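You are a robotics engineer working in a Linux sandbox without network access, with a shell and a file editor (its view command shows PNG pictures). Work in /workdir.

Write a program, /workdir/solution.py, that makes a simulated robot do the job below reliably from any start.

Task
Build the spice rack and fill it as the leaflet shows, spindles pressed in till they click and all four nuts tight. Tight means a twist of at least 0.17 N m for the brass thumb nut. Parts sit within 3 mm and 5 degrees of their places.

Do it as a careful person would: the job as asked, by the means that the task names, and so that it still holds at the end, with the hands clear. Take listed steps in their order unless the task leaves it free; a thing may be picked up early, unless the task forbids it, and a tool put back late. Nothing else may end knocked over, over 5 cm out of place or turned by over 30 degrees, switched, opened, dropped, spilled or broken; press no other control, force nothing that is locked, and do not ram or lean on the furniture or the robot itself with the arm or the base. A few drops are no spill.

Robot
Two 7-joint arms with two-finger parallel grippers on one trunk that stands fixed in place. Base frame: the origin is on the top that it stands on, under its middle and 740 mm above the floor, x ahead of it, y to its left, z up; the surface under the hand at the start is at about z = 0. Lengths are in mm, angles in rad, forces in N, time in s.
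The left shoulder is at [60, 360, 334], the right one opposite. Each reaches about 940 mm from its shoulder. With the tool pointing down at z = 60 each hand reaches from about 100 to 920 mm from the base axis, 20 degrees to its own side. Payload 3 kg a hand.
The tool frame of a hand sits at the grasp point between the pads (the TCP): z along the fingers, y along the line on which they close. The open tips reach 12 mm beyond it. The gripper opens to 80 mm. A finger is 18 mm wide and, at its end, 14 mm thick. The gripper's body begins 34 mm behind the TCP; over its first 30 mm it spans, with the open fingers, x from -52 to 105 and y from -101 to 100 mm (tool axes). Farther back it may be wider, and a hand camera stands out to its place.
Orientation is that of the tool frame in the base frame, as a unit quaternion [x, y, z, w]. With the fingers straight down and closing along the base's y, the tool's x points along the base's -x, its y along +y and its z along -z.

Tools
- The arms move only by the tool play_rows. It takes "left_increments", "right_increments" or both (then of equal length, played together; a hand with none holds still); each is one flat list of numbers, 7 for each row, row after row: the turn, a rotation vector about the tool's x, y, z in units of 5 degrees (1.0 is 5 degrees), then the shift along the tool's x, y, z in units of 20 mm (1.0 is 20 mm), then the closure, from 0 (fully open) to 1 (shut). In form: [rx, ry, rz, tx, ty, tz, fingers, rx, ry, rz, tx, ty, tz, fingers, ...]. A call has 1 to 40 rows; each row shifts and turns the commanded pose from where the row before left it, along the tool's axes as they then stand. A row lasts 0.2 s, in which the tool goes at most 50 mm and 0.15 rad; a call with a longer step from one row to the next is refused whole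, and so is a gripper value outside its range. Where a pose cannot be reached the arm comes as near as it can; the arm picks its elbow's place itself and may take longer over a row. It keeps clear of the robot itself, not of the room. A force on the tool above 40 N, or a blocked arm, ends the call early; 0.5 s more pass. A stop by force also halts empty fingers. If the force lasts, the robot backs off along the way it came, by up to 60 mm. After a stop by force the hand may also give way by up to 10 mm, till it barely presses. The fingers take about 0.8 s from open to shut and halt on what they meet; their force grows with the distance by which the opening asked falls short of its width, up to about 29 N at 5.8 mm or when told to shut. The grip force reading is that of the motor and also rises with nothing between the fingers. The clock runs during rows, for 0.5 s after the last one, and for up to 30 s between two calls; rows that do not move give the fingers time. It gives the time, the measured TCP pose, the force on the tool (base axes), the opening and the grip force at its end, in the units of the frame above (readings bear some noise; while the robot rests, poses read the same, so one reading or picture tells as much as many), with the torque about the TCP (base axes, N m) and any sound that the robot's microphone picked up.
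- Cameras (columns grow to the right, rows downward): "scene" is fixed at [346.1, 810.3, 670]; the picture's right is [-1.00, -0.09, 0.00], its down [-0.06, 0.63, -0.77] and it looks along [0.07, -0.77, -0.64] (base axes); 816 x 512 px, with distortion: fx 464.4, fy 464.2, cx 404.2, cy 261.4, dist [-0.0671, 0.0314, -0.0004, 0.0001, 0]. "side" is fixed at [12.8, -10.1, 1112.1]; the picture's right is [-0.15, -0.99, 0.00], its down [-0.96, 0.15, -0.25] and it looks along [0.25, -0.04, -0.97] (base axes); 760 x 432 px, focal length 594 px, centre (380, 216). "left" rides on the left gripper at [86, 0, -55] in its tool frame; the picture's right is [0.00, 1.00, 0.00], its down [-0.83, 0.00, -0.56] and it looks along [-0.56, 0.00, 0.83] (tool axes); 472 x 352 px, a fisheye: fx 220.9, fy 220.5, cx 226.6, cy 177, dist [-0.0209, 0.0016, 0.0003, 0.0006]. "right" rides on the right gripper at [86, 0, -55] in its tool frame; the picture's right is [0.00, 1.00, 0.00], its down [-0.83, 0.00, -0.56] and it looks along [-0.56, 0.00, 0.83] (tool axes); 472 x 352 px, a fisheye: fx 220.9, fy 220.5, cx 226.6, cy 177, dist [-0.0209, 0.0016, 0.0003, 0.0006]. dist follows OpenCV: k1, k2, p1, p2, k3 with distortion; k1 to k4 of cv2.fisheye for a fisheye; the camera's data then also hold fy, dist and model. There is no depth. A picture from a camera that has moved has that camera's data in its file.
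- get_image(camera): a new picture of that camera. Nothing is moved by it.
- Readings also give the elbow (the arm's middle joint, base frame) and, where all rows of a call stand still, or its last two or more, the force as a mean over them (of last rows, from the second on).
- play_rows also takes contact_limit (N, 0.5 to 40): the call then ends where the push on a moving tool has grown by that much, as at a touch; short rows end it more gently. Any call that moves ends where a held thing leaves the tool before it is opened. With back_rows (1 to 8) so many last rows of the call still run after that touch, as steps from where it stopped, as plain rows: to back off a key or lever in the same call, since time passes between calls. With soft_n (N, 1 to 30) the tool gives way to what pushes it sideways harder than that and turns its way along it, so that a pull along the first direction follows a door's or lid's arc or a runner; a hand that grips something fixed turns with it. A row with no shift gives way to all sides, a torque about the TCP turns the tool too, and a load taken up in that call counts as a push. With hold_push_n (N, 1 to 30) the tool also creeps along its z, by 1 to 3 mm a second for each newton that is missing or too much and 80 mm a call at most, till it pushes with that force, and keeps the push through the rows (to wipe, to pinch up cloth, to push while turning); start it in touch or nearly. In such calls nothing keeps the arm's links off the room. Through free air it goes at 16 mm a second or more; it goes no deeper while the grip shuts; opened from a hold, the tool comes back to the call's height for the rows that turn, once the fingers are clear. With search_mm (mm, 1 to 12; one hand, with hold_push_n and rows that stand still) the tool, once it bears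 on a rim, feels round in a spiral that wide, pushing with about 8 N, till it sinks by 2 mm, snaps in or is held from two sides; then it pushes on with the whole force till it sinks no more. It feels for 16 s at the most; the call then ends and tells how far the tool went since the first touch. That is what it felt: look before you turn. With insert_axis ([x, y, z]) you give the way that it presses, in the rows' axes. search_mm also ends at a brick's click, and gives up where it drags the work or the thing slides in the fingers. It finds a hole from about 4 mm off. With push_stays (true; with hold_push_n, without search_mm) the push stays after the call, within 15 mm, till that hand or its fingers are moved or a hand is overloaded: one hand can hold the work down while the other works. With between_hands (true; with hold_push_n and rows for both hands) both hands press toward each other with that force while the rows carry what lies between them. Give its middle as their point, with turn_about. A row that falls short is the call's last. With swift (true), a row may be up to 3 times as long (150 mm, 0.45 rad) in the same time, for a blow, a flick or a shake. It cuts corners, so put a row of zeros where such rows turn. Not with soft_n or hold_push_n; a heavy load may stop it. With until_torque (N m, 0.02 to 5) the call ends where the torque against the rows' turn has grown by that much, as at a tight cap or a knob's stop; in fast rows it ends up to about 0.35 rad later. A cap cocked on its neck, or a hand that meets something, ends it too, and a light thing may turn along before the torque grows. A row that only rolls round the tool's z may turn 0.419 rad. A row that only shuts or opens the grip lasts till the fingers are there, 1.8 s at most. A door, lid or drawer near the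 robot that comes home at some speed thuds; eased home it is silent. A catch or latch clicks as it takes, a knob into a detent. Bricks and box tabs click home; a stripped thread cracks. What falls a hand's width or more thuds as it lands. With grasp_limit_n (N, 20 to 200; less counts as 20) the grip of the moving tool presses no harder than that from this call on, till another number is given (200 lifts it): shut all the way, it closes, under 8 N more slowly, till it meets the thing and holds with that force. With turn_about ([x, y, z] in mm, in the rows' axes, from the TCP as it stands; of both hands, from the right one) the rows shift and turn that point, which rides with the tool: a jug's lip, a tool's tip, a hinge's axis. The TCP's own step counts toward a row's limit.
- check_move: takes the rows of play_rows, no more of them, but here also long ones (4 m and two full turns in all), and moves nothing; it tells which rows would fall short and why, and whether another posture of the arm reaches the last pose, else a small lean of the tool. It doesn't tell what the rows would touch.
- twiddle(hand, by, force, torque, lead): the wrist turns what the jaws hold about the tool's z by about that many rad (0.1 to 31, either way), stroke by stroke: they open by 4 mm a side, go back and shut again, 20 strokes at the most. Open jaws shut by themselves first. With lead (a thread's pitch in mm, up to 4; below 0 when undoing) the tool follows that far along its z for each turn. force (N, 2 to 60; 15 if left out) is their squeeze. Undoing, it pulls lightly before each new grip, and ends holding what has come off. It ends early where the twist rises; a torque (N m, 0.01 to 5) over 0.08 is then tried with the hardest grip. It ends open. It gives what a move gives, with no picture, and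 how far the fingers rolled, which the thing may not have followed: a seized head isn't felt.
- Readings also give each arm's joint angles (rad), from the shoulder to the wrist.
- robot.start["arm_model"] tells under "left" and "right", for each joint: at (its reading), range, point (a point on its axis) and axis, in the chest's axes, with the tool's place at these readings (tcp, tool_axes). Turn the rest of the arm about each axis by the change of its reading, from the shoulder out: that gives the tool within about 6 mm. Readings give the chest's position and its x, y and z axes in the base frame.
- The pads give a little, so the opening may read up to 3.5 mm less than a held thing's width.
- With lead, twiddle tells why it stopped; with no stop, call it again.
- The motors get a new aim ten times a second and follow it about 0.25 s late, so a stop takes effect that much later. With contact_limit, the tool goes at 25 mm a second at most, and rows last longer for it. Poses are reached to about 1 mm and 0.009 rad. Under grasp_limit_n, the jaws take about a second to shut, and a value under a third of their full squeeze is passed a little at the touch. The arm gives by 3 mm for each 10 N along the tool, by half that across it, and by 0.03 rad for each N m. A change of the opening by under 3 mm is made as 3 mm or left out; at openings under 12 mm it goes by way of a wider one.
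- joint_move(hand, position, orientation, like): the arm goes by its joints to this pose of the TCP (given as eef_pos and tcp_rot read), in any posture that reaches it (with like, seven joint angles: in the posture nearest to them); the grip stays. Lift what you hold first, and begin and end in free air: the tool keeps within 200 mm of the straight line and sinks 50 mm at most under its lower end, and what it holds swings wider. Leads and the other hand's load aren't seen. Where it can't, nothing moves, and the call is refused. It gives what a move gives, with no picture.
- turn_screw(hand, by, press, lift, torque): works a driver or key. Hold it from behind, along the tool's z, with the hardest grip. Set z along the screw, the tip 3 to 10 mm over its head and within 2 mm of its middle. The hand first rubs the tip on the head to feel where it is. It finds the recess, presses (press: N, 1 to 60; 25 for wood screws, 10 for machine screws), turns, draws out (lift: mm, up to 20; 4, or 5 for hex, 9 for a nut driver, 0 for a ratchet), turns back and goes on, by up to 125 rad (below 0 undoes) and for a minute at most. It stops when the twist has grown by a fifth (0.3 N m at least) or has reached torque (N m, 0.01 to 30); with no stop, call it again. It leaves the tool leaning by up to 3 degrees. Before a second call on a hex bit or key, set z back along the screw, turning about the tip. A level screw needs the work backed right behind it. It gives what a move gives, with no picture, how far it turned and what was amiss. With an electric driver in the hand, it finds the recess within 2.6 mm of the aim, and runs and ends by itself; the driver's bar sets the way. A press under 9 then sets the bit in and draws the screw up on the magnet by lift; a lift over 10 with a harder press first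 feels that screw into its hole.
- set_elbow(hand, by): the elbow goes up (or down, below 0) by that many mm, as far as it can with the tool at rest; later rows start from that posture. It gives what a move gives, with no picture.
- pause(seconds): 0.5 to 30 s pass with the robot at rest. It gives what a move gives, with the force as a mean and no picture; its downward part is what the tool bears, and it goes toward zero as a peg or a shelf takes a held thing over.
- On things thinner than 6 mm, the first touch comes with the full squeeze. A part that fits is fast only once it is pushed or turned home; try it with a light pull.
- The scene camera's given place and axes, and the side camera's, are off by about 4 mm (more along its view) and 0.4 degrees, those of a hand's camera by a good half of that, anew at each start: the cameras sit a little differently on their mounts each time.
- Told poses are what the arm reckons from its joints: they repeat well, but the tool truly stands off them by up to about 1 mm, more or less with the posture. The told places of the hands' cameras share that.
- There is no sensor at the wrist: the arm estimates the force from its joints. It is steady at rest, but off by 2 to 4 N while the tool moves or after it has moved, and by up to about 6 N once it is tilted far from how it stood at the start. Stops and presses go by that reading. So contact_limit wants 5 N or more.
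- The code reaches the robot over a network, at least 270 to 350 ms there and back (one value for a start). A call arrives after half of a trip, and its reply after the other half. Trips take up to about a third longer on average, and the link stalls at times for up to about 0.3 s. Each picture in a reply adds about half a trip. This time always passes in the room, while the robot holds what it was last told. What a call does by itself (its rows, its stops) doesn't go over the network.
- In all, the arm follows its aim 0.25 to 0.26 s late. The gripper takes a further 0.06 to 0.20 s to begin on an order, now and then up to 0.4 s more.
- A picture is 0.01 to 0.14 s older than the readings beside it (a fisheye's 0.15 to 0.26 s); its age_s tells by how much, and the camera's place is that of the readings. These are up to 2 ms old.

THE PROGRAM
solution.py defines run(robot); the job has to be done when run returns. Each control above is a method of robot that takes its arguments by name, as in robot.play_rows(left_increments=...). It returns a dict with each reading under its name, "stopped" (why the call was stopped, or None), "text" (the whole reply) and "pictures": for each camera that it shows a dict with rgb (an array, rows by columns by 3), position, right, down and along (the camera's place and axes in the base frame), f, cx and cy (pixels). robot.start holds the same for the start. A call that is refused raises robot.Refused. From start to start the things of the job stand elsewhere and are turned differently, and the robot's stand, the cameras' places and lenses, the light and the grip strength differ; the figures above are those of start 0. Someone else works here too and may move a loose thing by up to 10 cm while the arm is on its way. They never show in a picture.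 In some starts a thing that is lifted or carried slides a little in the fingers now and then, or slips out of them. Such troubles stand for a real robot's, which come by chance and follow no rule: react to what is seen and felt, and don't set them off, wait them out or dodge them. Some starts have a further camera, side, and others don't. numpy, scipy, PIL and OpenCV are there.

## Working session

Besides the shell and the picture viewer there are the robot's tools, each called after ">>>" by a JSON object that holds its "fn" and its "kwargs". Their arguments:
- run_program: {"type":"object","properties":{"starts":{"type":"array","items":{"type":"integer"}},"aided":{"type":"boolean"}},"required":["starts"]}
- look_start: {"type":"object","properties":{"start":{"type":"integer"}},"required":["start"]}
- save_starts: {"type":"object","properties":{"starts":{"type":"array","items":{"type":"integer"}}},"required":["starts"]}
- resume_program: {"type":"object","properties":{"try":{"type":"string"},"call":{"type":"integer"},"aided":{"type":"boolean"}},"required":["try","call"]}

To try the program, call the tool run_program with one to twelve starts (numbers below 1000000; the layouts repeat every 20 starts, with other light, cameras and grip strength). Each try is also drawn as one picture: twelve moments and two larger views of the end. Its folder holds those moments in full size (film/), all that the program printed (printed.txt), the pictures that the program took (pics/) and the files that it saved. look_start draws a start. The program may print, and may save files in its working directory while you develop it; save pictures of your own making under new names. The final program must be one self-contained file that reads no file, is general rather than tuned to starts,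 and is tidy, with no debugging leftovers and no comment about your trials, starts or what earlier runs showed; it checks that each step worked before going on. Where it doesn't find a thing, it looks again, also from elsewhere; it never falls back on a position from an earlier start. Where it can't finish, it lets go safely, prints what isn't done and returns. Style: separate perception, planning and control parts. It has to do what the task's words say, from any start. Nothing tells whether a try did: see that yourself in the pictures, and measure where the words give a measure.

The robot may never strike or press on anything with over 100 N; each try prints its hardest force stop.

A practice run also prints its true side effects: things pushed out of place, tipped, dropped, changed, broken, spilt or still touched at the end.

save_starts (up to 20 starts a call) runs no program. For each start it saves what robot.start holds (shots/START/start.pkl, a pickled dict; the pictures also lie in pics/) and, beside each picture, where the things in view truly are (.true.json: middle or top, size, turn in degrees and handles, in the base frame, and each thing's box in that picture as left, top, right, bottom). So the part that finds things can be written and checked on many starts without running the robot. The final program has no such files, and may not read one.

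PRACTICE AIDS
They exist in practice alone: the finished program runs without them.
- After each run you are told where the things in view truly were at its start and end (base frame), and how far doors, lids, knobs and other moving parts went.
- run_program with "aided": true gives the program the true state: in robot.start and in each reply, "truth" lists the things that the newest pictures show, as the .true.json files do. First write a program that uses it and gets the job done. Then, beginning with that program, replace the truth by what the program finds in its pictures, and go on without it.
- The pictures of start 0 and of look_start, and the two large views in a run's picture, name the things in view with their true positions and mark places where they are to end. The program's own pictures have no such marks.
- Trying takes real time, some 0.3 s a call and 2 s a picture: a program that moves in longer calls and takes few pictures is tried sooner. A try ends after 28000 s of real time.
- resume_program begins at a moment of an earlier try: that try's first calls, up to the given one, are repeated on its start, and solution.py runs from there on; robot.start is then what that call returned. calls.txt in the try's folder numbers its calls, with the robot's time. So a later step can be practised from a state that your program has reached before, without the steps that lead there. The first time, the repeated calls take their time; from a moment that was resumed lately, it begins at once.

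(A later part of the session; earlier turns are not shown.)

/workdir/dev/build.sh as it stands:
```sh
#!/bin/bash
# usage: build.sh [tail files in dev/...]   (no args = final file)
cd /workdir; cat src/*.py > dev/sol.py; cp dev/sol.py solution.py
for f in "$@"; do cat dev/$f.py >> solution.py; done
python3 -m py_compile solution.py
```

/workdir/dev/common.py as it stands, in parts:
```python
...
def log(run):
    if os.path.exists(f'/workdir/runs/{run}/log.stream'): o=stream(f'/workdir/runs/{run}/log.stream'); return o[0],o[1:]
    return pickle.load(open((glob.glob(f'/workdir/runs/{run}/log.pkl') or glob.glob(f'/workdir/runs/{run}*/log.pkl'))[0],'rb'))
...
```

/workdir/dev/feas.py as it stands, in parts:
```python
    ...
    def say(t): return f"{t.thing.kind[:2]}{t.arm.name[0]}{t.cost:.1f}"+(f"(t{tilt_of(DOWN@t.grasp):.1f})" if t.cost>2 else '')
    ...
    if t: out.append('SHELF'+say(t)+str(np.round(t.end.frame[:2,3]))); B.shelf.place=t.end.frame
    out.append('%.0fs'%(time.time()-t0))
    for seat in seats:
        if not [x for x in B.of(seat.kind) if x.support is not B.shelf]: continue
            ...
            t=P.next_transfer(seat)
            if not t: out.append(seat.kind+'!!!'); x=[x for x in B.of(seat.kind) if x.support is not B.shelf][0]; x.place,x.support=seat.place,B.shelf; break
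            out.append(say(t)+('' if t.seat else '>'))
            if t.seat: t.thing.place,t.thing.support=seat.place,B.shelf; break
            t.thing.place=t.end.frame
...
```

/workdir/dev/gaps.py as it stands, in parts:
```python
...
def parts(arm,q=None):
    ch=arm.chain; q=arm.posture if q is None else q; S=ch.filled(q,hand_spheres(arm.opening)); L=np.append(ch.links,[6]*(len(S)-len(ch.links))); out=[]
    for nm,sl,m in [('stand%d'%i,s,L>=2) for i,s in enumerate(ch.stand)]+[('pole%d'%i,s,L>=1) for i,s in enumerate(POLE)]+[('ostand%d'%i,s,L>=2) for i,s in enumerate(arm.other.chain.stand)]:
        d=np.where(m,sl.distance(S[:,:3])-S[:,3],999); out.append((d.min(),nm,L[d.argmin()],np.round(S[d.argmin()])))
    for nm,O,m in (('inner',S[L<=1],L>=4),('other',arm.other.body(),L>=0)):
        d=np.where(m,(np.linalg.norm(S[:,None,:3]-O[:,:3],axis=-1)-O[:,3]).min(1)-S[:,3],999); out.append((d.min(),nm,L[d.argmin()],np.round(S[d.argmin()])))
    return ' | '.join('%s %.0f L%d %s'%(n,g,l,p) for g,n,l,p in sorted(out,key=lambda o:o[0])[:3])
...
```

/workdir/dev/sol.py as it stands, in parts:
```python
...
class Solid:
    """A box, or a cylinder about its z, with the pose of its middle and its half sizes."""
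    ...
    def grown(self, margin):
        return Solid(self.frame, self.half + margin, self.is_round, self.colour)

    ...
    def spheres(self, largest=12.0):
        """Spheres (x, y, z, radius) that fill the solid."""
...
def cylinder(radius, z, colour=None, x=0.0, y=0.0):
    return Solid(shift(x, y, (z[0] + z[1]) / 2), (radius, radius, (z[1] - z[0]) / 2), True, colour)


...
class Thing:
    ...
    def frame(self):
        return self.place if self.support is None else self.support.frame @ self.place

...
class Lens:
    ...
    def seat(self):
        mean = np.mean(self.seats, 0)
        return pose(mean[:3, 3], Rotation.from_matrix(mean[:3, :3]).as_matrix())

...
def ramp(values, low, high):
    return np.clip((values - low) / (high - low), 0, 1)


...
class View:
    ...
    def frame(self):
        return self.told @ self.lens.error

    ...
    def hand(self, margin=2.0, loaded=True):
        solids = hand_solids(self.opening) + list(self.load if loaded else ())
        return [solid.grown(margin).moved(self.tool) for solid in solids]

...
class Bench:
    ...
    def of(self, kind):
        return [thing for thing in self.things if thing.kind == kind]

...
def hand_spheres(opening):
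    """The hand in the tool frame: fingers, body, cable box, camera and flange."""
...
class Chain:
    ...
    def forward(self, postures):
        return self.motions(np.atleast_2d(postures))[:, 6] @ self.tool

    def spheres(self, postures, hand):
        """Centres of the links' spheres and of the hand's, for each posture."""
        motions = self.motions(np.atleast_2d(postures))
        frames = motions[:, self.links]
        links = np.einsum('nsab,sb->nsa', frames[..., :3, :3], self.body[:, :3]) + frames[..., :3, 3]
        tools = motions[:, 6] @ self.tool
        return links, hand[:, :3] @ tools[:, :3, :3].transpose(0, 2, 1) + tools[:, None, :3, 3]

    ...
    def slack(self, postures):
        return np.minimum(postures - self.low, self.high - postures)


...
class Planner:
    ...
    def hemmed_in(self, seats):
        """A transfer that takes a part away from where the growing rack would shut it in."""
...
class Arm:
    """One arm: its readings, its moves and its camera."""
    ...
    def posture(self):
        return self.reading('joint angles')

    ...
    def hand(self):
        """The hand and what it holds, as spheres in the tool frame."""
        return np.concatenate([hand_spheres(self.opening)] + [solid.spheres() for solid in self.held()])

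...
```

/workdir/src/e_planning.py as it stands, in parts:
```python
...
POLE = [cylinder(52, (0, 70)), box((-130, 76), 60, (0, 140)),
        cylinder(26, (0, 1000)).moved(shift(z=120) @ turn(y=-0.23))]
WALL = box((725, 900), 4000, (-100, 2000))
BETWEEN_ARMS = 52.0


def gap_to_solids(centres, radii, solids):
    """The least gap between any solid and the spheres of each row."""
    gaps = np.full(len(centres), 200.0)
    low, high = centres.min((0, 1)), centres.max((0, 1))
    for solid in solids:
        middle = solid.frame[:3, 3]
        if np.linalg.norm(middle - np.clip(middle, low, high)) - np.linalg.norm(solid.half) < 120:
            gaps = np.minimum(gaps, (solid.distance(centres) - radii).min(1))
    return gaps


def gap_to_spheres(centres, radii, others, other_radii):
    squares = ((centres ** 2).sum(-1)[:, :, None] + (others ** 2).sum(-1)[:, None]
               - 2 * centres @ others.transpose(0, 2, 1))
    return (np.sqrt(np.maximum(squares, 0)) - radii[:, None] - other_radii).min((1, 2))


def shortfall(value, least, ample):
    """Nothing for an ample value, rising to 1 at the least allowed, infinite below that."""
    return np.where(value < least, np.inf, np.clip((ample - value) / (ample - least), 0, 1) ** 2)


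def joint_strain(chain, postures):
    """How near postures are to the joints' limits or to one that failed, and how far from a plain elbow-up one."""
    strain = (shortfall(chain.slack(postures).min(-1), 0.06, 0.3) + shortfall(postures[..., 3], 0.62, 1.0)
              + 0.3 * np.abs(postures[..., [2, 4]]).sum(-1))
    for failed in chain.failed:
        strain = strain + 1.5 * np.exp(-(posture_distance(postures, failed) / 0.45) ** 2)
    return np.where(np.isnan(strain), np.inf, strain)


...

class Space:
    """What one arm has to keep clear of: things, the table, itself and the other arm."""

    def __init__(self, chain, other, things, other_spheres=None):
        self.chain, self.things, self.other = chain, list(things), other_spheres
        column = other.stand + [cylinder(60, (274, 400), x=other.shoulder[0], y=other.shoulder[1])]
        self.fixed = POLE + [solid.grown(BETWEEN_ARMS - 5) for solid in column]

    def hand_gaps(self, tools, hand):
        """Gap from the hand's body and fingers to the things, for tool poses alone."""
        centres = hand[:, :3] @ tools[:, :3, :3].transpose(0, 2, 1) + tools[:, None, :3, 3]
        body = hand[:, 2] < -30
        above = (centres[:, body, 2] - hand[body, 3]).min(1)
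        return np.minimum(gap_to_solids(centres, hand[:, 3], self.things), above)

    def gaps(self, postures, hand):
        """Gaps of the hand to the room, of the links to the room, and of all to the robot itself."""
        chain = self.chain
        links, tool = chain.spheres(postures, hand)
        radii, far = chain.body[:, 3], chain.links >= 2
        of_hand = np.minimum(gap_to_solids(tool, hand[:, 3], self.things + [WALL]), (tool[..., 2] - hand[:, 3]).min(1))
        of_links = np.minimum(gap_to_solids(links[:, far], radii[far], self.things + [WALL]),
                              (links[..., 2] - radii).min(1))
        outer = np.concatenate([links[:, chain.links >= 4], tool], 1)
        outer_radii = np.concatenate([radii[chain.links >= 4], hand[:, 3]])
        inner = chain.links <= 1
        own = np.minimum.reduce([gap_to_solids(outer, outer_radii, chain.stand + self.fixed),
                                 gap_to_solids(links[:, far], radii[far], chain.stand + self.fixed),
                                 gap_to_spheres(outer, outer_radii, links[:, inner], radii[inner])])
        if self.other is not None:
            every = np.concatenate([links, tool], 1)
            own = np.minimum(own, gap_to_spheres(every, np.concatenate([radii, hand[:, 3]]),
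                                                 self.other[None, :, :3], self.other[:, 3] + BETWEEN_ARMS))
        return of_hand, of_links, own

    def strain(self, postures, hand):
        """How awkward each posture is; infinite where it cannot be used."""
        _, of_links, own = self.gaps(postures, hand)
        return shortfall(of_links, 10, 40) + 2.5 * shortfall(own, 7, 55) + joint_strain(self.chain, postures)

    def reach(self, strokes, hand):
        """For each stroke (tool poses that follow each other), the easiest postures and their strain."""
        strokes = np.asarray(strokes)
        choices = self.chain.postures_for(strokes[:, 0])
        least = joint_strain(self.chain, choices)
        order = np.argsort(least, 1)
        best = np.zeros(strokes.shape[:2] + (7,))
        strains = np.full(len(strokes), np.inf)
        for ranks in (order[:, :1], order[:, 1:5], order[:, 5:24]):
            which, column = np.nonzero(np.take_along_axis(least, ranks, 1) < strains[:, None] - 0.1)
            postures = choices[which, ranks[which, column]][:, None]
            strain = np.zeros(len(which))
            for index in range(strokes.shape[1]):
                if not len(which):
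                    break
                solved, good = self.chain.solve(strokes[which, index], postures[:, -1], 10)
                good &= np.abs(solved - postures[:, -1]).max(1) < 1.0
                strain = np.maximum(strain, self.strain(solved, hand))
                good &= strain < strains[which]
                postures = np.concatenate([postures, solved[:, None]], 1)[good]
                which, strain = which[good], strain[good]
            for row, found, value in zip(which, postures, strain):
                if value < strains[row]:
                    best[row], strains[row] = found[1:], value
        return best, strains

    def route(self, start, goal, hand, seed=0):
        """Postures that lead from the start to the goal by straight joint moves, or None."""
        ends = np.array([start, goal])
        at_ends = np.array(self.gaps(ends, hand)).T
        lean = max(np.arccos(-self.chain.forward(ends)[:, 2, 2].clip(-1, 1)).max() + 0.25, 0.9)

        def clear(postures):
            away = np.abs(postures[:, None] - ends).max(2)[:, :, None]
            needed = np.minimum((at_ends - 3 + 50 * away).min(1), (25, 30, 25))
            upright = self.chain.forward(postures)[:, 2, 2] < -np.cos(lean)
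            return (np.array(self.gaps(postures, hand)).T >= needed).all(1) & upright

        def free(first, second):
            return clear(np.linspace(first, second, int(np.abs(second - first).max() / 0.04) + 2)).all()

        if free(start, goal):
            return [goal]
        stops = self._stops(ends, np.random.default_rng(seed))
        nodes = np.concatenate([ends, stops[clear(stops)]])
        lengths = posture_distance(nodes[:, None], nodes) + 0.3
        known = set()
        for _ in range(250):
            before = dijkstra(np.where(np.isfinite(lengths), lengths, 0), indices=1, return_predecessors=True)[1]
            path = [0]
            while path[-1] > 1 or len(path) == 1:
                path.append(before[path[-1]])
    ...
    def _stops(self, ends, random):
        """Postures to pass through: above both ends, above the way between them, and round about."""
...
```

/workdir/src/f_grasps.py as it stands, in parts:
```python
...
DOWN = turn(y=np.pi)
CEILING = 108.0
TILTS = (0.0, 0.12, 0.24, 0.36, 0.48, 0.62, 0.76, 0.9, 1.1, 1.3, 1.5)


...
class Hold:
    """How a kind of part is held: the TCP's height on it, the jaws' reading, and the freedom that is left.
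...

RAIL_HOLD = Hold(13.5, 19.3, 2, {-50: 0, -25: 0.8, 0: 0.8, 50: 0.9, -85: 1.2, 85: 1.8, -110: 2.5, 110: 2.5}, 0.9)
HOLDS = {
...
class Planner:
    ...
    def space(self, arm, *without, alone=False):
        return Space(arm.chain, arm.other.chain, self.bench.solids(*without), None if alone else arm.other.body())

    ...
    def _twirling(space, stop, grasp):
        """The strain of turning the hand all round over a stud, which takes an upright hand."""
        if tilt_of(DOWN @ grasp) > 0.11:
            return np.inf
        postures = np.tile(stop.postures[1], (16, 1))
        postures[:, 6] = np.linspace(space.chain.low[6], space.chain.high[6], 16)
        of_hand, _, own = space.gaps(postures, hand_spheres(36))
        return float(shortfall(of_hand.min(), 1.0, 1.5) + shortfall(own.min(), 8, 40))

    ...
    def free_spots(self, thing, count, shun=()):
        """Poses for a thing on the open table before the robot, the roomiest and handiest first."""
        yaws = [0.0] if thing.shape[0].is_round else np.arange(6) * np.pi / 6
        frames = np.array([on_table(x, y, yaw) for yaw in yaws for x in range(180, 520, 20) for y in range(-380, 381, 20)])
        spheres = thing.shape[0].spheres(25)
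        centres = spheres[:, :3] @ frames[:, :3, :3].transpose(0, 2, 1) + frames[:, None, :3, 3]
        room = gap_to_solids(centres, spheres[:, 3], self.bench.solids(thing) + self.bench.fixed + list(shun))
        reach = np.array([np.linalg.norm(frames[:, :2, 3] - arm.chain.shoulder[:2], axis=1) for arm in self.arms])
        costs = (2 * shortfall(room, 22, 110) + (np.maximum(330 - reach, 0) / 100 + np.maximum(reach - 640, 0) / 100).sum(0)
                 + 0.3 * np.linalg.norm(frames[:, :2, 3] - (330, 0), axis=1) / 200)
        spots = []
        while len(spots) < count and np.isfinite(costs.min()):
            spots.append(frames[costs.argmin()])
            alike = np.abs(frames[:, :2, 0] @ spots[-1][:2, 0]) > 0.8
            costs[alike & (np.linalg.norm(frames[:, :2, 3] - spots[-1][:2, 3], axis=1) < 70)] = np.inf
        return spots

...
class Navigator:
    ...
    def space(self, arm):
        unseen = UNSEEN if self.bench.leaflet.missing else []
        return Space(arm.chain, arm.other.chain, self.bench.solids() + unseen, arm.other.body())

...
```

```bash
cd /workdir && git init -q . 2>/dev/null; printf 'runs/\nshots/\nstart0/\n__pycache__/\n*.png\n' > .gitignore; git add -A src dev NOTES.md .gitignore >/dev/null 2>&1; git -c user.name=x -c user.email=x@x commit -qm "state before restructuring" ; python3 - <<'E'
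import re
p='/workdir/src/e_planning.py'; s=open(p).read()
s=s.replace('''BETWEEN_ARMS = 52.0
''','''BETWEEN_ARMS, FROM_UPPER_ARM, FROM_STAND, TCP_FROM_COLUMN = 52.0, 35.0, (30.0, 30.0, 20.0, 25.0), 130.0
''')
s=s.replace('''    """How near postures are to the joints' limits or to one that failed, and how far from a plain elbow-up one."""
    strain = (shortfall(chain.slack(postures).min(-1), 0.06, 0.3) + shortfall(postures[..., 3], 0.62, 1.0)
              + 0.3 * np.abs(postures[..., [2, 4]]).sum(-1))
''','''    """How near postures are to the joints' limits or to one that failed, and how far from a plain elbow-up one.

    Rows pull a wrist that is turned over back towards the plain posture, so such postures are the last resort.
    """
    strain = (shortfall(chain.slack(postures).min(-1), 0.06, 0.3) + shortfall(postures[..., 3], 0.62, 1.0)
              + 0.3 * np.abs(postures[..., [2, 4]]).sum(-1) + 4 * ramp(np.abs(postures[..., 4]), 1.3, 2.0))
''')
a=s.index('class Space:'); b=s.index('    def reach(self')
s=s[:a]+'''class Space:
    """What one arm has to keep clear of: things, the table, itself and the other arm."""

    def __init__(self, chain, other, things, other_spheres=None):
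        self.chain, self.things, self.other = chain, list(things), other_spheres
        column = [other.stand[1], cylinder(60, (274, 400), x=other.shoulder[0], y=other.shoulder[1])]
        self.shunned = [solid.grown(6) for solid in POLE + chain.stand + other.stand]
        self.guarded = ([solid.grown(margin) for solid, margin in zip(chain.stand + other.stand, 2 * FROM_STAND)]
                        + [solid.grown(BETWEEN_ARMS) for solid in column] + self.shunned[:len(POLE)])
        self.axes = [Solid(stand[1].frame, stand[1].half * (0, 0, 1), True) for stand in (chain.stand, other.stand)]

    def hand_gaps(self, tools, hand):
        """Gap from the hand's body and fingers to the things, for tool poses alone."""
        centres = hand[:, :3] @ tools[:, :3, :3].transpose(0, 2, 1) + tools[:, None, :3, 3]
        body = hand[:, 2] < -30
        above = (centres[:, body, 2] - hand[body, 3]).min(1)
        return np.minimum(gap_to_solids(centres, hand[:, 3], self.things), above)

    def gaps(self, postures, hand):
        """Gaps of the hand to the room and of the links to the room, and the room to spare within the robot itself."""
        chain = self.chain
        links, tool = chain.spheres(postures, hand)
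        radii, far = chain.body[:, 3], chain.links >= 2
        of_hand = np.minimum(gap_to_solids(tool, hand[:, 3], self.things + [WALL]), (tool[..., 2] - hand[:, 3]).min(1))
        of_links = np.minimum(gap_to_solids(links[:, far], radii[far], self.things + [WALL]),
                              (links[..., 2] - radii).min(1))
        every, every_radii = np.concatenate([links, tool], 1), np.append(radii, hand[:, 3])
        order = np.append(chain.links, np.where(hand[:, 2] < -30, 6, 7))
        body, outer, inner, fingers = (order >= 2) & (order < 7), order >= 4, order <= 1, order == 7
        spare = [gap_to_solids(every[:, body], every_radii[body], self.guarded),
                 2 * gap_to_solids(every[:, fingers], every_radii[fingers], self.shunned),
                 gap_to_solids(chain.forward(postures)[:, None, :3, 3], TCP_FROM_COLUMN, self.axes),
                 gap_to_spheres(every[:, outer], every_radii[outer], every[:, inner], every_radii[inner] + FROM_UPPER_ARM)]
        if self.other is not None:
            spare.append(gap_to_spheres(every, every_radii, self.other[None, :, :3], self.other[:, 3] + BETWEEN_ARMS))
        return of_hand, of_links, np.min(spare, 0)

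    def strain(self, postures, hand):
        """How awkward each posture is; infinite where it cannot be used."""
        _, of_links, spare = self.gaps(postures, hand)
        return shortfall(of_links, 10, 40) + 2.5 * shortfall(spare, 0, 35) + joint_strain(self.chain, postures)

'''+s[b:]
s=s.replace('''    def route(self, start, goal, hand, seed=0):
        """Postures that lead from the start to the goal by straight joint moves, or None."""''','''    def route(self, start, goal, hand, margins, random):
        """Postures that lead from the start to the goal by straight joint moves, or None.

        Away from the two ends the route keeps the margins, which stand for the three kinds of gaps.
        """''')
s=s.replace("needed = np.minimum((at_ends - 3 + 50 * away).min(1), (25, 30, 25))","needed = np.minimum((at_ends - 3 + np.multiply(margins, 2) * away).min(1), margins)")
s=s.replace("stops = self._stops(ends, np.random.default_rng(seed))","stops = self._stops(ends, random)")
s=s.replace("if np.linalg.norm(middle - np.clip(middle, low, high)) - np.linalg.norm(solid.half) < 120:","if np.linalg.norm(middle - np.clip(middle, low, high)) - np.linalg.norm(solid.half) < 60 + np.max(radii):")
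open(p,'w').write(s)
E
cat > dev/q8.py <<'E'
from gaps import *
for run in ['020_start25']+['022_start%d'%i for i in (20,21,22,23,24,26,27,28,29,30,31,32)]:
    st,it=log(run); rd=dict(st)
    class R: start=st
    A={h:sol.Arm(R,h,rd) for h in('left','right')}; A['left'].other=A['right']; A['right'].other=A['left']; out=[]
    for i,(n,k,r) in enumerate(it):
        if isinstance(r,str): continue
        rd.update(r)
        if n in('play_rows','joint_move'):
            a=A[k.get('hand') or ('left' if 'left_increments' in k else 'right')]
            g=Space(a.chain,a.other.chain,[],a.other.body()).gaps(a.posture[None],hand_spheres(a.opening))[2][0]
            bad='meet the robot' in r['text'] or 'blocked' in r['text']
            if g<5 or bad: out.append('%d%s:%.0f(%s)'%(i+1,'!'*bad,g,parts(a).split()[0]))
    print(run,' '.join(out[:14]))
E
dev/build.sh; cd dev; python3 q8.py
```

```text
020_start25 117:-10(other) 399:5(inner) 413:-16(ostand1) 471:-4(ostand1) 473:-4(ostand1) 475:-4(ostand1) 477:-4(ostand1) 479:-4(ostand1) 481:-4(ostand1) 483:-4(ostand1)
022_start20 
022_start21 112:-16(inner) 113:-16(inner) 114:-16(inner) 115:-16(inner) 122:-18(inner) 123:-22(inner) 124:-22(inner) 125:-22(inner) 132:-13(inner) 133:-14(inner) 134:-14(inner) 135:-14(inner) 142:-4(inner) 143:-11(inner)
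022_start22 
022_start23 
022_start24 
022_start26 246!:-1(inner) 247:0(inner)
022_start27 59!:-1(stand0) 60:-1(stand0) 66!:2(stand0) 67:-15(inner)
022_start28 168:-16(inner) 172!:-10(inner) 173:-13(inner) 174:1(inner) 184!:-0(stand0) 185:-1(stand0) 193!:-6(stand0) 194:-2(stand0) 196:-14(inner) 200!:-8(inner) 201:-14(inner) 208!:-4(stand0) 209:-4(stand0) 211:-16(inner)
022_start29 
022_start30 358!:-7(inner) 365:-14(inner) 368:-14(inner) 370:-15(inner) 371:-12(inner) 372:-12(inner) 374:-15(inner) 444:1(pole1) 445:-1(pole2) 446:-1(pole2) 447:1(pole1)
022_start31 
022_start32 475:-6(inner) 477!:-1(stand2) 478:4(stand0)bash: git: command not found
```

```bash
cd /workdir && mkdir -p bak && cp -r src bak/src_$(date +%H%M) && cd dev && python3 gaps.py 022_start21@112 022_start21@123 022_start26@246 022_start27@67 022_start28@168 022_start28@172 022_start28@200 022_start30@358 022_start30@370 020_start25@117 020_start25@413 020_start25@471 | cut -c1-200
```

```text
022_start21@112 right [ 283. -457.   92.] [-1.24  0.02  0.25  3.02 -1.74 -0.23 -2.7 ] 
     inner 19 L4 [ 114. -468.  320.   42.] | stand1 21 L4 [ 114. -468.  320.   42.] | stand0 86 L6 [ 242. -393.  166.   30.]
022_start21@123 right [ 284. -457.   92.] [-1.25  0.01  0.26  3.04 -1.69 -0.23 -2.76] 
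     inner 13 L4 [ 115. -461.  321.   42.] | stand1 14 L4 [ 115. -461.  321.   42.] | stand0 85 L4 [ 123. -471.  267.   54.]
022_start26@246 left [200. 454. 133.] [ 0.01 -0.14 -0.15  2.94  2.66 -0.46  1.51] 
     inner 34 L6 [154. 455. 262.  26.] | stand1 45 L6 [139. 467. 219.  30.] | stand0 59 L6 [116. 468. 189.  10.]
022_start27@67 left [180. 219. 122.] [-0.79  0.3   1.76  2.83  2.67 -0.49 -0.42] 
     inner 20 L5 [201. 215. 326.  50.] | stand0 45 L6 [100. 253. 176.  10.] | stand1 46 L6 [100. 253. 176.  10.]
022_start28@168 right [ 246. -399.   80.] [ 1.15  0.28 -1.43  2.88 -2.51 -0.27 -0.62] 
     inner 19 L5 [ 253. -370.  329.   50.] | stand0 64 L6 [ 208. -387.  133.   14.] | stand1 78 L6 [ 208. -385.  146.   14.]
022_start28@172 right [ 258. -404.   86.] [ 1.21  0.35 -1.56  2.89 -2.32 -0.32  0.64] 
     inner 25 L4 [ 216. -474.  356.   42.] | stand0 30 L6 [ 168. -392.  130.   10.] | stand1 41 L6 [ 187. -381.  161.   30.]
022_start28@200 right [ 257. -403.   85.] [ 1.17  0.31 -1.48  2.86 -2.44 -0.3  -2.32] 
     inner 27 L5 [ 263. -374.  333.   50.] | stand0 29 L6 [ 167. -388.  129.   10.] | stand1 40 L6 [ 187. -378.  160.   30.]
022_start30@358 right [ 244. -255.  130.] [ 1.8  -0.22 -1.09  2.83  2.64 -0.44 -0.72] 
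     inner 28 L5 [ 238. -258.  335.   50.] | stand0 46 L6 [ 160. -295.  172.   10.] | stand1 49 L6 [ 171. -280.  204.   30.]
022_start30@370 right [ 233. -258.  117.] [-0.96 -0.24  1.28  2.86 -2.55 -0.42 -3.39] 
     inner 20 L5 [ 233. -258.  322.   50.] | stand0 47 L6 [ 142. -258.  175.   22.] | stand1 51 L6 [ 142. -258.  175.   22.]
020_start25@117 left [ 419. -309.  422.] [ 0.95  0.39  0.13  1.47  0.08  0.82 -1.84] 
     other 42 L5 [ 388. -198.  644.   50.] | pole2 192 L2 [114. 167. 598.  58.] | stand1 238 L2 [165. 195. 595.  58.]
020_start25@413 left [ 247. -287.  168.] [ 1.26  0.56  0.04  1.71 -0.02  0.87  0.11] 
     ostand1 38 L6 [ 178. -315.  245.   30.] | other 59 L6 [ 190. -310.  291.   26.] | ostand0 71 L6 [ 158. -311.  213.   10.]
020_start25@471 left [ 213. -378.  195.] [ 0.78  1.29  1.3   1.   -1.11  1.57 -1.09] 
     ostand1 50 L6 [ 178. -390.  248.   14.] | other 60 L6 [ 223. -387.  324.   46.] | ostand0 79 L6 [ 198. -343.  193.    7.]
```

```bash
cd /workdir && python3 - <<'E'
p='/workdir/src/e_planning.py'; s=open(p).read()
s=s.replace('''BETWEEN_ARMS, FROM_UPPER_ARM, FROM_STAND, TCP_FROM_COLUMN = 52.0, 35.0, (30.0, 30.0, 20.0, 25.0), 130.0
''','''FROM_ITSELF = {'link': 14.0, 'hand': 32.0, 'finger': 6.0}
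FROM_POLE, FROM_OTHER_ARM, FROM_OTHER_COLUMN, TCP_FROM_COLUMNS = 6.0, 52.0, 42.0, 130.0
''')
a=s.index("        column = [other.stand[1]"); b=s.index('    def hand_gaps')
s=s[:a]+'''        self.stands = chain.stand + other.stand
        self.column = [other.stand[1], cylinder(60, (274, 400), x=other.shoulder[0], y=other.shoulder[1])]
        self.axes = [Solid(stand[1].frame, stand[1].half * (0, 0, 1), True) for stand in (chain.stand, other.stand)]

'''+s[b:]
a=s.index("        every, every_radii ="); b=s.index('        return of_hand, of_links, np.min')
s=s[:a]+'''        centres, order = np.concatenate([links, tool], 1), np.append(chain.links, np.full(len(hand), 6))
        margins = np.append(np.full(len(radii), FROM_ITSELF['link']),
                            np.where(hand[:, 2] < -30, FROM_ITSELF['hand'], FROM_ITSELF['finger']))
        radii = np.append(radii, hand[:, 3])
        inner, far, outer = order <= 1, order >= 2, order >= 4
        spare = [gap_to_solids(centres[:, far], (radii + margins)[far], self.stands),
                 gap_to_solids(centres[:, far], radii[far] + FROM_POLE, POLE),
                 gap_to_solids(centres[:, far], radii[far] + FROM_OTHER_COLUMN, self.column),
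                 gap_to_solids(chain.forward(postures)[:, None, :3, 3], TCP_FROM_COLUMNS, self.axes),
                 gap_to_spheres(centres[:, outer], (radii + margins)[outer], centres[:, inner], radii[inner])]
        if self.other is not None:
            spare.append(gap_to_spheres(centres, radii + FROM_OTHER_ARM, self.other[None, :, :3], self.other[:, 3]))
'''+s[b:]
open(p,'w').write(s)

p='/workdir/src/f_grasps.py'; s=open(p).read()
s=s.replace("RAIL_HOLD = Hold(13.5, 19.3, 2, {-50: 0, -25: 0.8, 0: 0.8, 50: 0.9, -85: 1.2, 85: 1.8, -110: 2.5, 110: 2.5}, 0.9)",
"RAIL_HOLD = Hold(13.5, 19.3, 2, {0: 0, -25: 0.5, 25: 0.5, -50: 1.2, 50: 1.2, -85: 3.0, 85: 3.0, -110: 5.0, 110: 5.0}, 0.9)")
s=s.replace('''        of_hand, _, own = space.gaps(postures, hand_spheres(36))
        return float(shortfall(of_hand.min(), 1.0, 1.5) + shortfall(own.min(), 8, 40))''','''        of_hand, _, spare = space.gaps(postures, hand_spheres(36))
        return float(shortfall(of_hand.min(), 1.0, 1.5) + 1.5 * shortfall(spare.min(), 6, 35))''')
s=s.replace('''        costs = (2 * shortfall(room, 22, 110) +''','''        costs = (2 * shortfall(room, 22, 110) + shortfall(420 - (np.abs(centres[..., 1]) + spheres[:, 3]).max(1), 0, 1)
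                 +''').replace("shortfall(420 -","shortfall(TABLE_HALF_WIDTH -")
s=s.replace("CEILING = 108.0\n","CEILING = 108.0\nTABLE_HALF_WIDTH = 420.0\n")
open(p,'w').write(s)
E
dev/build.sh; cd dev; (python3 feas.py 0 1 2 3 4 5 6 7 8 9 > a.txt 2>&1 &  python3 feas.py 10 11 12 13 14 15 16 17 18 19 > b.txt 2>&1; wait); cat a.txt b.txt
```

```text
0 SHELFshl0.0[280. -20.] 11s bal0.1 spl0.1 spl0.1 spr0.1 enr0.1 enl0.6 grr0.2 bol0.2 nur0.1 nur0.7 nul0.3 nul0.3 rer0.7 yer0.4 grr0.6 bll0.5 16s
1 SHELFshl0.0[500. 260.] 11s bar2.5(t0.4) spl0.4 spl0.1 spl0.1 enl0.3 enl0.1 grr0.2 bor0.5 nul0.1 nur0.1 nul0.1 nul0.1 rer1.3 yel0.4 grr3.3(t0.9)> grr0.4 bll0.4 22s
2 SHELFshr0.0[320. 140.] 6s bar0.7 spr0.1 spr0.1 spr0.1 enl0.6 enr0.1 grl2.7(t0.6) bor1.2 nul0.1 nur0.1 nur0.1 nur0.1 rel0.7 yer0.4 grl0.8 blr0.4 13s
3 5s bar1.8 spr1.3 spl0.1 spl0.1 enl1.3 enr0.1 grr1.3 bor0.9 yel0.1> nut!!! nul0.1 nut!!! nur0.1 rer0.3 yel0.4 grr1.8 bll3.5(t0.5) 49s
4 2s bal0.1 spl0.1 spl0.1 spl0.1 enl0.1 enl0.1 grr0.3 bol2.1(t0.0) nul0.1 nur0.1 nul0.3 nur0.1 rer0.4 yel0.4 grr3.8(t0.8) bll2.2(t0.5) 26s
5 SHELFshl0.0[ 300. -140.] 9s bar1.1 spr1.0 spl0.1 spl0.1 enl0.8 enl0.4 grl0.2 bor2.5(t0.2) nul0.1 nul0.9 nul0.1 nul0.1 rel0.1 yel0.4 grl3.3(t0.5) bll0.4 32s
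6 2s bar0.1 spl0.1 spr0.1 spr0.1 enr2.4(t0.1) enr0.1 grl6.9(t0.8) bol1.1 nur1.5 nur0.1 nur0.1 nur0.1 rel1.9 yel0.5 grr0.4 bll1.5 16s
7 8s bar0.1 spr0.1 spr0.1 spr0.1 enr0.4 enr0.2 grl1.3 bol1.8 nur0.1 enr1.6> nut!!! nur0.1 nur0.1 rer1.6 yer1.2 grr0.4 bll0.6 18s
8 SHELFshl0.0[500. 120.] 4s bar0.3 spr0.1 spl0.1 spr0.1 enl0.8 enl0.1 grr0.3 bor0.2 nul0.1 nul0.1 nul0.1 nul0.1 rer1.7 yel0.4 grr2.7(t0.6) bll0.4 9s
9 SHELFshl0.0[420. -60.] 5s bar1.3 spr0.6 spr0.1 spr0.1 enr0.5 enr0.1 grr1.4 bor0.2 nul0.1 nur0.1 nul0.1 nul0.1 rer0.8 yel0.4 grr4.1(t0.9) bll1.2 26s
10 11s bar2.5(t0.5) spr0.9 spl0.1 spl0.1 enl0.1 enl0.1 grl0.2 bol0.2 nut!!! nul0.1 nul1.7 nul0.2 rer1.3 yel1.5 grl3.1(t0.5) blr3.8(t0.8) 50s
11 SHELFshr0.2[ 420. -360.] 9s bal0.1 spl0.7 spr0.5 spr0.3 enr0.1 enr0.1> enr4.5(t0.5)> enl1.0 grl1.2 bol0.5> bor0.4 nur1.5 nul0.5 nur0.1 nul0.6 rel0.1 yer1.1 grl4.0(t0.5) bll1.7 51s
12 2s bar0.4 spr0.2 spr0.1 spl0.1 enr3.7(t0.2) enr0.4 grl1.3 bol1.5 nul0.1 nur0.1 nul0.1 nur0.1 rel0.9 yer1.2 grl3.4(t0.6) bll0.4 29s
13 3s bar1.4 spr0.1 spl0.1 spl0.1 enl0.3 enl0.2 grl0.4 bor0.3 nul0.3 nur0.1 nul1.0 nul0.1 rer0.9 yel0.4 grl2.7(t0.5) bll0.4 8s
14 SHELFshr0.0[340. -20.] 4s bal0.1 spl0.1 spl0.1 spl0.1 enl1.8 enl0.3 grl2.3(t0.5) bol0.2 nur0.1 nul0.3 nul0.1 nur0.5 rel0.1 yel0.4 grl2.5(t0.5) blr1.0 10s
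15 3s bal0.1 spl0.6 spr0.1 spl0.1 enr0.3 enr0.1 grl1.2 bor0.6 nul0.1 nur0.1 nur0.3 nur0.1 rer0.1 yer0.4 grl0.8 bll1.2 8s
16 4s bar3.6(t0.6) spl1.1 spl0.1 spl0.1 enl0.9 enl0.2 grl3.1(t0.5) bol0.2 bll0.1> nut!!! nul0.1 yel0.1> nut!!! rer1.7 yel0.4 grr3.5(t0.8) bll0.8 36s
17 SHELFshl0.0[ 440. -180.] 7s bar1.1 spr0.4 spl0.1 spl0.1 enl0.1 enr0.1 grr0.2 bol0.2 nur0.1 nur0.1 nur0.1 nur0.1 rel0.3 yel0.4 grr0.4 blr0.4 11s
18 SHELFshr0.0[ 500. -180.] 6s bal0.1 spl0.1 spl0.1 spl0.1 enr0.7 enr0.2 grl0.8 bol2.2(t0.5) nul0.1 nur0.1 nur0.1 nur0.1 rel0.1 yer0.4 grl0.4 bll1.7 10s
19 2s bar0.1 spr0.1 spr0.1 spr0.1 enr0.6 enr0.1 grl0.2 bol1.3 nur0.1 nur0.1 nur0.1 nur0.1 rel1.2 yer0.4 grl0.6 bll0.4 7s
```

```bash
cd /workdir/dev && python3 - <<'E'
s=open('feas.py').read()
s=s.replace("""    out.append('%.0fs'%(time.time()-t0))
""","""    for k in range(8):
        t=P.hemmed_in(seats)
        if not t: break
        out.append('H'+say(t)); t.thing.place=t.end.frame
    out.append('%.0fs'%(time.time()-t0))
""").replace("out.append(seat.kind+'!!!');","out.append(seat.kind+'!!!'+str([np.round(x.frame[:2,3]) for x in B.of(seat.kind) if x.support is not B.shelf])+str(np.round((B.shelf.frame@seat.place)[:2,3])));")
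s=s.replace("x.place,x.support=seat.place,B.shelf; break","x.place,x.support,x.fitted=seat.place,B.shelf,True; break").replace("t.thing.place,t.thing.support=seat.place,B.shelf; break","t.thing.place,t.thing.support,t.thing.fitted=seat.place,B.shelf,True; break")
open('feas.py','w').write(s)
E
(python3 feas.py 3 7 0 1 2 4 5 6 8 9 > a.txt 2>&1 &  python3 feas.py 10 16 11 12 13 14 15 17 18 19 > b.txt 2>&1; wait); cat a.txt b.txt
```

```text
3 5s bar1.8 spr1.3 spr1.8 spr2.6(t0.8) enl1.3 enr0.1 grr1.3 bor0.9 yel0.1> nut!!![array([445., -51.]), array([332., -39.]), array([179.,  35.]), array([ 365., -191.])][ 234. -319.] nul0.1 nut!!![array([179.,  35.]), array([ 365., -191.])][ 245. -244.] nur2.0 rer0.3 yel0.4 grr1.8 bll3.5(t0.5) 45s
7 Hnur1.5 13s bar0.1 spr0.1 spr0.1 spr0.1 enr0.4 enr1.9 grl1.3 bol1.8 nur0.1 nut!!![array([321., 427.]), array([381., 107.]), array([304., 340.])][235. 272.] nur0.1 nur0.6 rer1.6 yer1.2 grr0.4 bll0.6 19s
0 SHELFshl0.0[280. -20.] 14s bal0.1 spl0.1 spl0.1 spl1.1 enr0.1 enl0.6 grr0.2 bol0.2 nur0.1 nur1.4 nur1.3> nur0.1 yer0.1> nur1.9> nul0.1 rer0.7 yel0.4 grr0.6 bll0.5 24s
1 SHELFshl0.0[500. 260.] 10s bar2.5(t0.4) spl0.4 spl1.1 spr4.3(t0.8) enl0.3 enr0.2 grr0.2 bor0.5 nul0.1 nur0.1 nul0.9 nul1.5 rer1.3 yel0.4 grr3.3(t0.9)> grl0.4 bll0.4 21s
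2 SHELFshr0.0[320. 140.] 10s bar0.7 spr0.1 spr0.1 spr0.1 enl0.6 end board!!![array([ 173., -273.])][384. 250.] grl2.7(t0.6) bor1.2 nul0.1 nul2.8(t0.0) nul1.3> nul0.5 nur5.5(t0.5)> nur0.1 rel0.7 yer0.4 grl0.8 blr0.4 29s
4 6s bal0.1 spl0.1 spl0.1 spl0.1 enl0.1 enr0.6 grr0.3 bol2.1(t0.0) nul0.1 nur0.1 nul0.3 nur0.8 rer0.4 yel0.4 grr3.8(t0.8) bll2.2(t0.5) 24s
5 SHELFshl0.0[ 300. -140.] 11s bar1.1 spr1.0 spr1.2 spl1.4 enl0.8 enr0.8 grl0.2 bor2.5(t0.2) nul0.1 nul1.0 nur1.2> nul0.4 nur1.5> nur0.1 rel0.1 yel0.4 grl3.3(t0.5) bll0.4 35s
6 3s bar0.1 spl0.1 spr0.1 spr0.1 enr2.4(t0.1) enr2.9(t0.1) grl6.9(t0.8) bol1.1 nur1.5 nul2.4(t0.6)> nul0.1 nul3.1(t0.4)> nur0.2 nut!!![array([160., 416.])][331.  16.] rel1.9 yel0.5 grr0.4 bll1.6 33s
8 SHELFshl0.0[500. 120.] 6s bar0.3 spr0.1 spr0.2 spr0.8 enl0.8 end board!!![array([ 247., -399.])][436.  10.] grr0.3 bor0.2 nul0.1 nur0.1 nul0.1 nur0.1 rer1.7 yel0.4 grr2.7(t0.6) bll0.4 17s
9 SHELFshl0.0[420. -60.] Hnul0.6 7s bar1.3 spr0.6 spr1.2 spr1.7 enr0.5 enl1.5 grr1.4 bor0.2 nul0.1 nul0.1 nul1.7 nur2.7(t0.0) rer0.8 yel0.4 grr4.1(t0.9) bll1.2 29s
10 12s bar2.5(t0.5) spr0.9 spl1.3 spr1.7 enl0.1 enl0.2 grl0.2 bol0.2 nut!!![array([162.,  -7.]), array([219.,   1.]), array([220.,  90.]), array([94., 63.])][ 112. -215.] nul0.1 nul3.1(t0.0) nur3.3(t0.2)> nul0.1 rer1.3 yel1.5 grl3.1(t0.5) blr3.8(t0.8) 57s
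16 8s bar3.6(t0.6) spl1.1 spr1.7 spl2.2(t0.6) enl0.9 enl0.2 grl3.1(t0.5) bol0.2 bll0.1> nut!!![array([ 468., -101.]), array([276., -17.]), array([210., -67.])][  56. -191.] nul0.1 nut!!![array([210., -67.])][  79. -119.] rer1.7 yel0.4 grr3.5(t0.8) bll0.8 43s
11 SHELFshr0.2[ 420. -360.] 13s bal0.1 spl0.7 spr0.5 spr0.8 enr0.1 enr4.5(t0.5)> enl1.0 grl1.2 bol0.5> bor0.4 nur1.5 nul0.5 nur2.5(t0.0) nur5.2(t0.5)> nul0.5 rel0.1 yer1.1 grl4.0(t0.5) bll1.7 43s
12 8s bar0.4 spr0.2 spl0.2 spl0.1 enr3.7(t0.2) enr2.4(t0.6)> enr0.1 grl1.3 bol1.5 nul0.1 nur0.1 nur1.4 nut!!![array([ 78., 229.])][326. 167.] rel0.9 yer1.2 grl3.4(t0.6) bll0.4 43s
13 4s bar1.4 spr0.1 spr0.3 spr0.7 enl0.3 enr9.5(t1.1)> enr0.5 grl0.4 bor0.3 nul0.3 nur0.1 nur1.9 rer0.9 yel0.4 grl2.7(t0.5) bll0.4 12s
14 SHELFshr0.0[340. -20.] 8s bal0.1 spl0.1 spl0.1 spl0.1 enl1.8 enl5.5(t0.8) grl2.3(t0.5) bol0.2 nur0.1 nur0.8> nur1.0 blr0.7> nur0.5 rel0.1 yel0.4 grl2.5(t0.5) blr0.4 23s
15 11s bal0.1 spl0.6 spl0.1 spl0.1 enr0.3 enr1.2 grl1.2 bor0.6 nul0.1 nur0.1 nur0.3 rer0.1 yer0.4 grl0.8 bll1.2 15s
17 SHELFshl0.0[ 440. -180.] 9s bar1.1 spr0.4 spr1.0 spl1.3 enl0.1 enr0.1 grr0.2 bol0.2 nur0.1 nur0.2 nul0.5 rel0.3 yel0.4 grr0.4 blr0.4 13s
18 SHELFshr0.0[ 500. -180.] 7s bal0.1 spl0.1 spl0.1 spl0.1 enr0.7 enl3.3(t0.4)> enr0.1 grl0.8 bol2.2(t0.5) nul0.1 nur2.1(t0.0) nul1.3 rel0.1 yer0.4 grl0.4 bll1.7 12s
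19 5s bar0.1 spr0.1 spr0.1 spl0.2 enr0.6 enr2.9(t0.5)> enr0.2 grl0.2 bol1.3 nur0.1 nul0.9> nur0.4 nut!!![array([143., 432.])][290.   1.] rel1.1 yer0.4 grl0.6 bll0.4 21s
```

```bash
cd /workdir/dev && cat t_guard2.py q5.py; python3 -c "
from common import *
st,it=log('023_start5')
seen=set()
import re
for n,k,r in it:
    if n=='check_move':
        t=re.sub(r'[-\d.]+','#',r if isinstance(r,str) else r['text'])
        if t not in seen: seen.add(t); print(list(r.keys()) if len(seen)==1 else '',(r if isinstance(r,str) else r['text'])[:420]); print()
" | head -40
```

```text
def run(robot):
    import pickle
    job = Job(robot); left, right = job.arms; out = []
    for arm in job.arms: arm.line(raised(arm.tool, max(LOOKOUT_HEIGHT - arm.tool[2, 3], 0)), 45); arm.open_to(39)
    def probe(arm, tag, goal, direction, length):
        poses = [raised(shift(*(-direction * length)) @ goal, 150)] + [shift(*(-direction * s)) @ goal for s in np.linspace(length, 0, 38)]
        rows, aim = [], arm.aim
        for p in poses:
            step = inverse(aim) @ p; rows += [*rotation_vector(step[:3, :3]) / np.radians(5), *step[:3, 3] / 20, arm.closure]; aim = p
        try: r = robot.check_move(**{arm.name + '_increments': [float(v) for v in rows]})['text']
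        except robot.Refused as e: r = 'REFUSED ' + str(e)
        out.append((arm.name, tag, poses, r, arm.posture, arm.other.posture))
    job.go(left, resting_postures(left.chain)[2])
    for side in (0, np.pi):
        start = on_table(330, 60, np.pi / 2 + side, 260) @ DOWN
        p, s = job.navigator.space(right).reach([[start]], right.hand()); job.go(right, p[0, 0])
        for bearing in (-100, -85, -60, -30):
            b = np.radians(bearing); d = -np.array([np.cos(b), np.sin(b), 0])
            for tilt in (0, 0.48, 0.9, 1.3):
                for z in (15, 85):
                    goal = on_table(*(np.array([60, 360]) - 85 * d[:2]), b + np.pi, z) @ turn(y=-tilt) @ turn(z=side) @ DOWN
                    probe(right, ('other', side, bearing, tilt, z), goal, d, 148)
        for y in (0,):
            for tilt in (0, 0.48, 0.9):
                goal = on_table(60, 0, np.pi, 15) @ turn(y=-tilt) @ turn(z=side) @ DOWN
                probe(right, ('pole', side, 0, tilt, 15), goal, np.array([-1., 0, 0]), 148)
                goal = on_table(50, -30, np.pi / 2, 15) @ turn(y=-tilt) @ turn(z=side) @ DOWN
                probe(right, ('pole', side, 90, tilt, 15), goal, np.array([0, 1., 0]), 111)
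    pickle.dump((robot.start, out), open('guard.pkl', 'wb'))
    print(out[0][3][-400:])
from common import *
import sol,re,sys
from sol import *
st,out=pickle.load(open(sys.argv[1],'rb')); C={h:Chain(st['arm_model'][h],np.array(st['chest position'])) for h in('left','right')}
H=hand_spheres(39)
for name,tag,poses,r,q,oq in out:
    m=re.search(r'row ([\d, ]+) \(',r); rows=[int(x) for x in m.group(1).split(',')] if m else []
    k=39
    while k in rows: k-=1
    why=re.search(r'\(row \d+: ([^;]*)',r)
    if k<1: print(tag,'all',why and why.group(1)[-16:]); continue
    P=carry(poses[k-1],H[:,:3]); S=C['left'].stand if tag[0]!='pole' else POLE; g=[]
    for grp,mm in (('f',H[:,2]>-30),('b',H[:,2]<=-30)):
        D=np.array([(s.distance(P[mm])-H[mm,3]).min() for s in S]); g.append('%s %.0f(%d)'%(grp,D.min(),D.argmin()))
    print(int(tag[1]),*tag[2:],'|',k,np.round(poses[k-1][:2,3]),*g,(why.group(1)[-9:] if why and rows[0]>k else '?'),end=' ;; ' if tag[4]==15 and tag[0]!='pole' else '\n')Traceback (most recent call last):
  File "<string>", line 3, in <module>
    st,it=log('023_start5')
          ~~~^^^^^^^^^^^^^^
  File "/workdir/dev/common.py", line 64, in log
    return pickle.load(open((glob.glob(f'/workdir/runs/{run}/log.pkl') or glob.glob(f'/workdir/runs/{run}*/log.pkl'))[0],'rb'))
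                            ~~~~~~~~~~~~~~~~~~~~~~~~~~~~~~~~~~~~~~~~~~~~~~~~~~~~~~~~~~~~~~~~~~~~~~~~~~~~~~~~~~~~~~~~~^^^
IndexError: list index out of range
```

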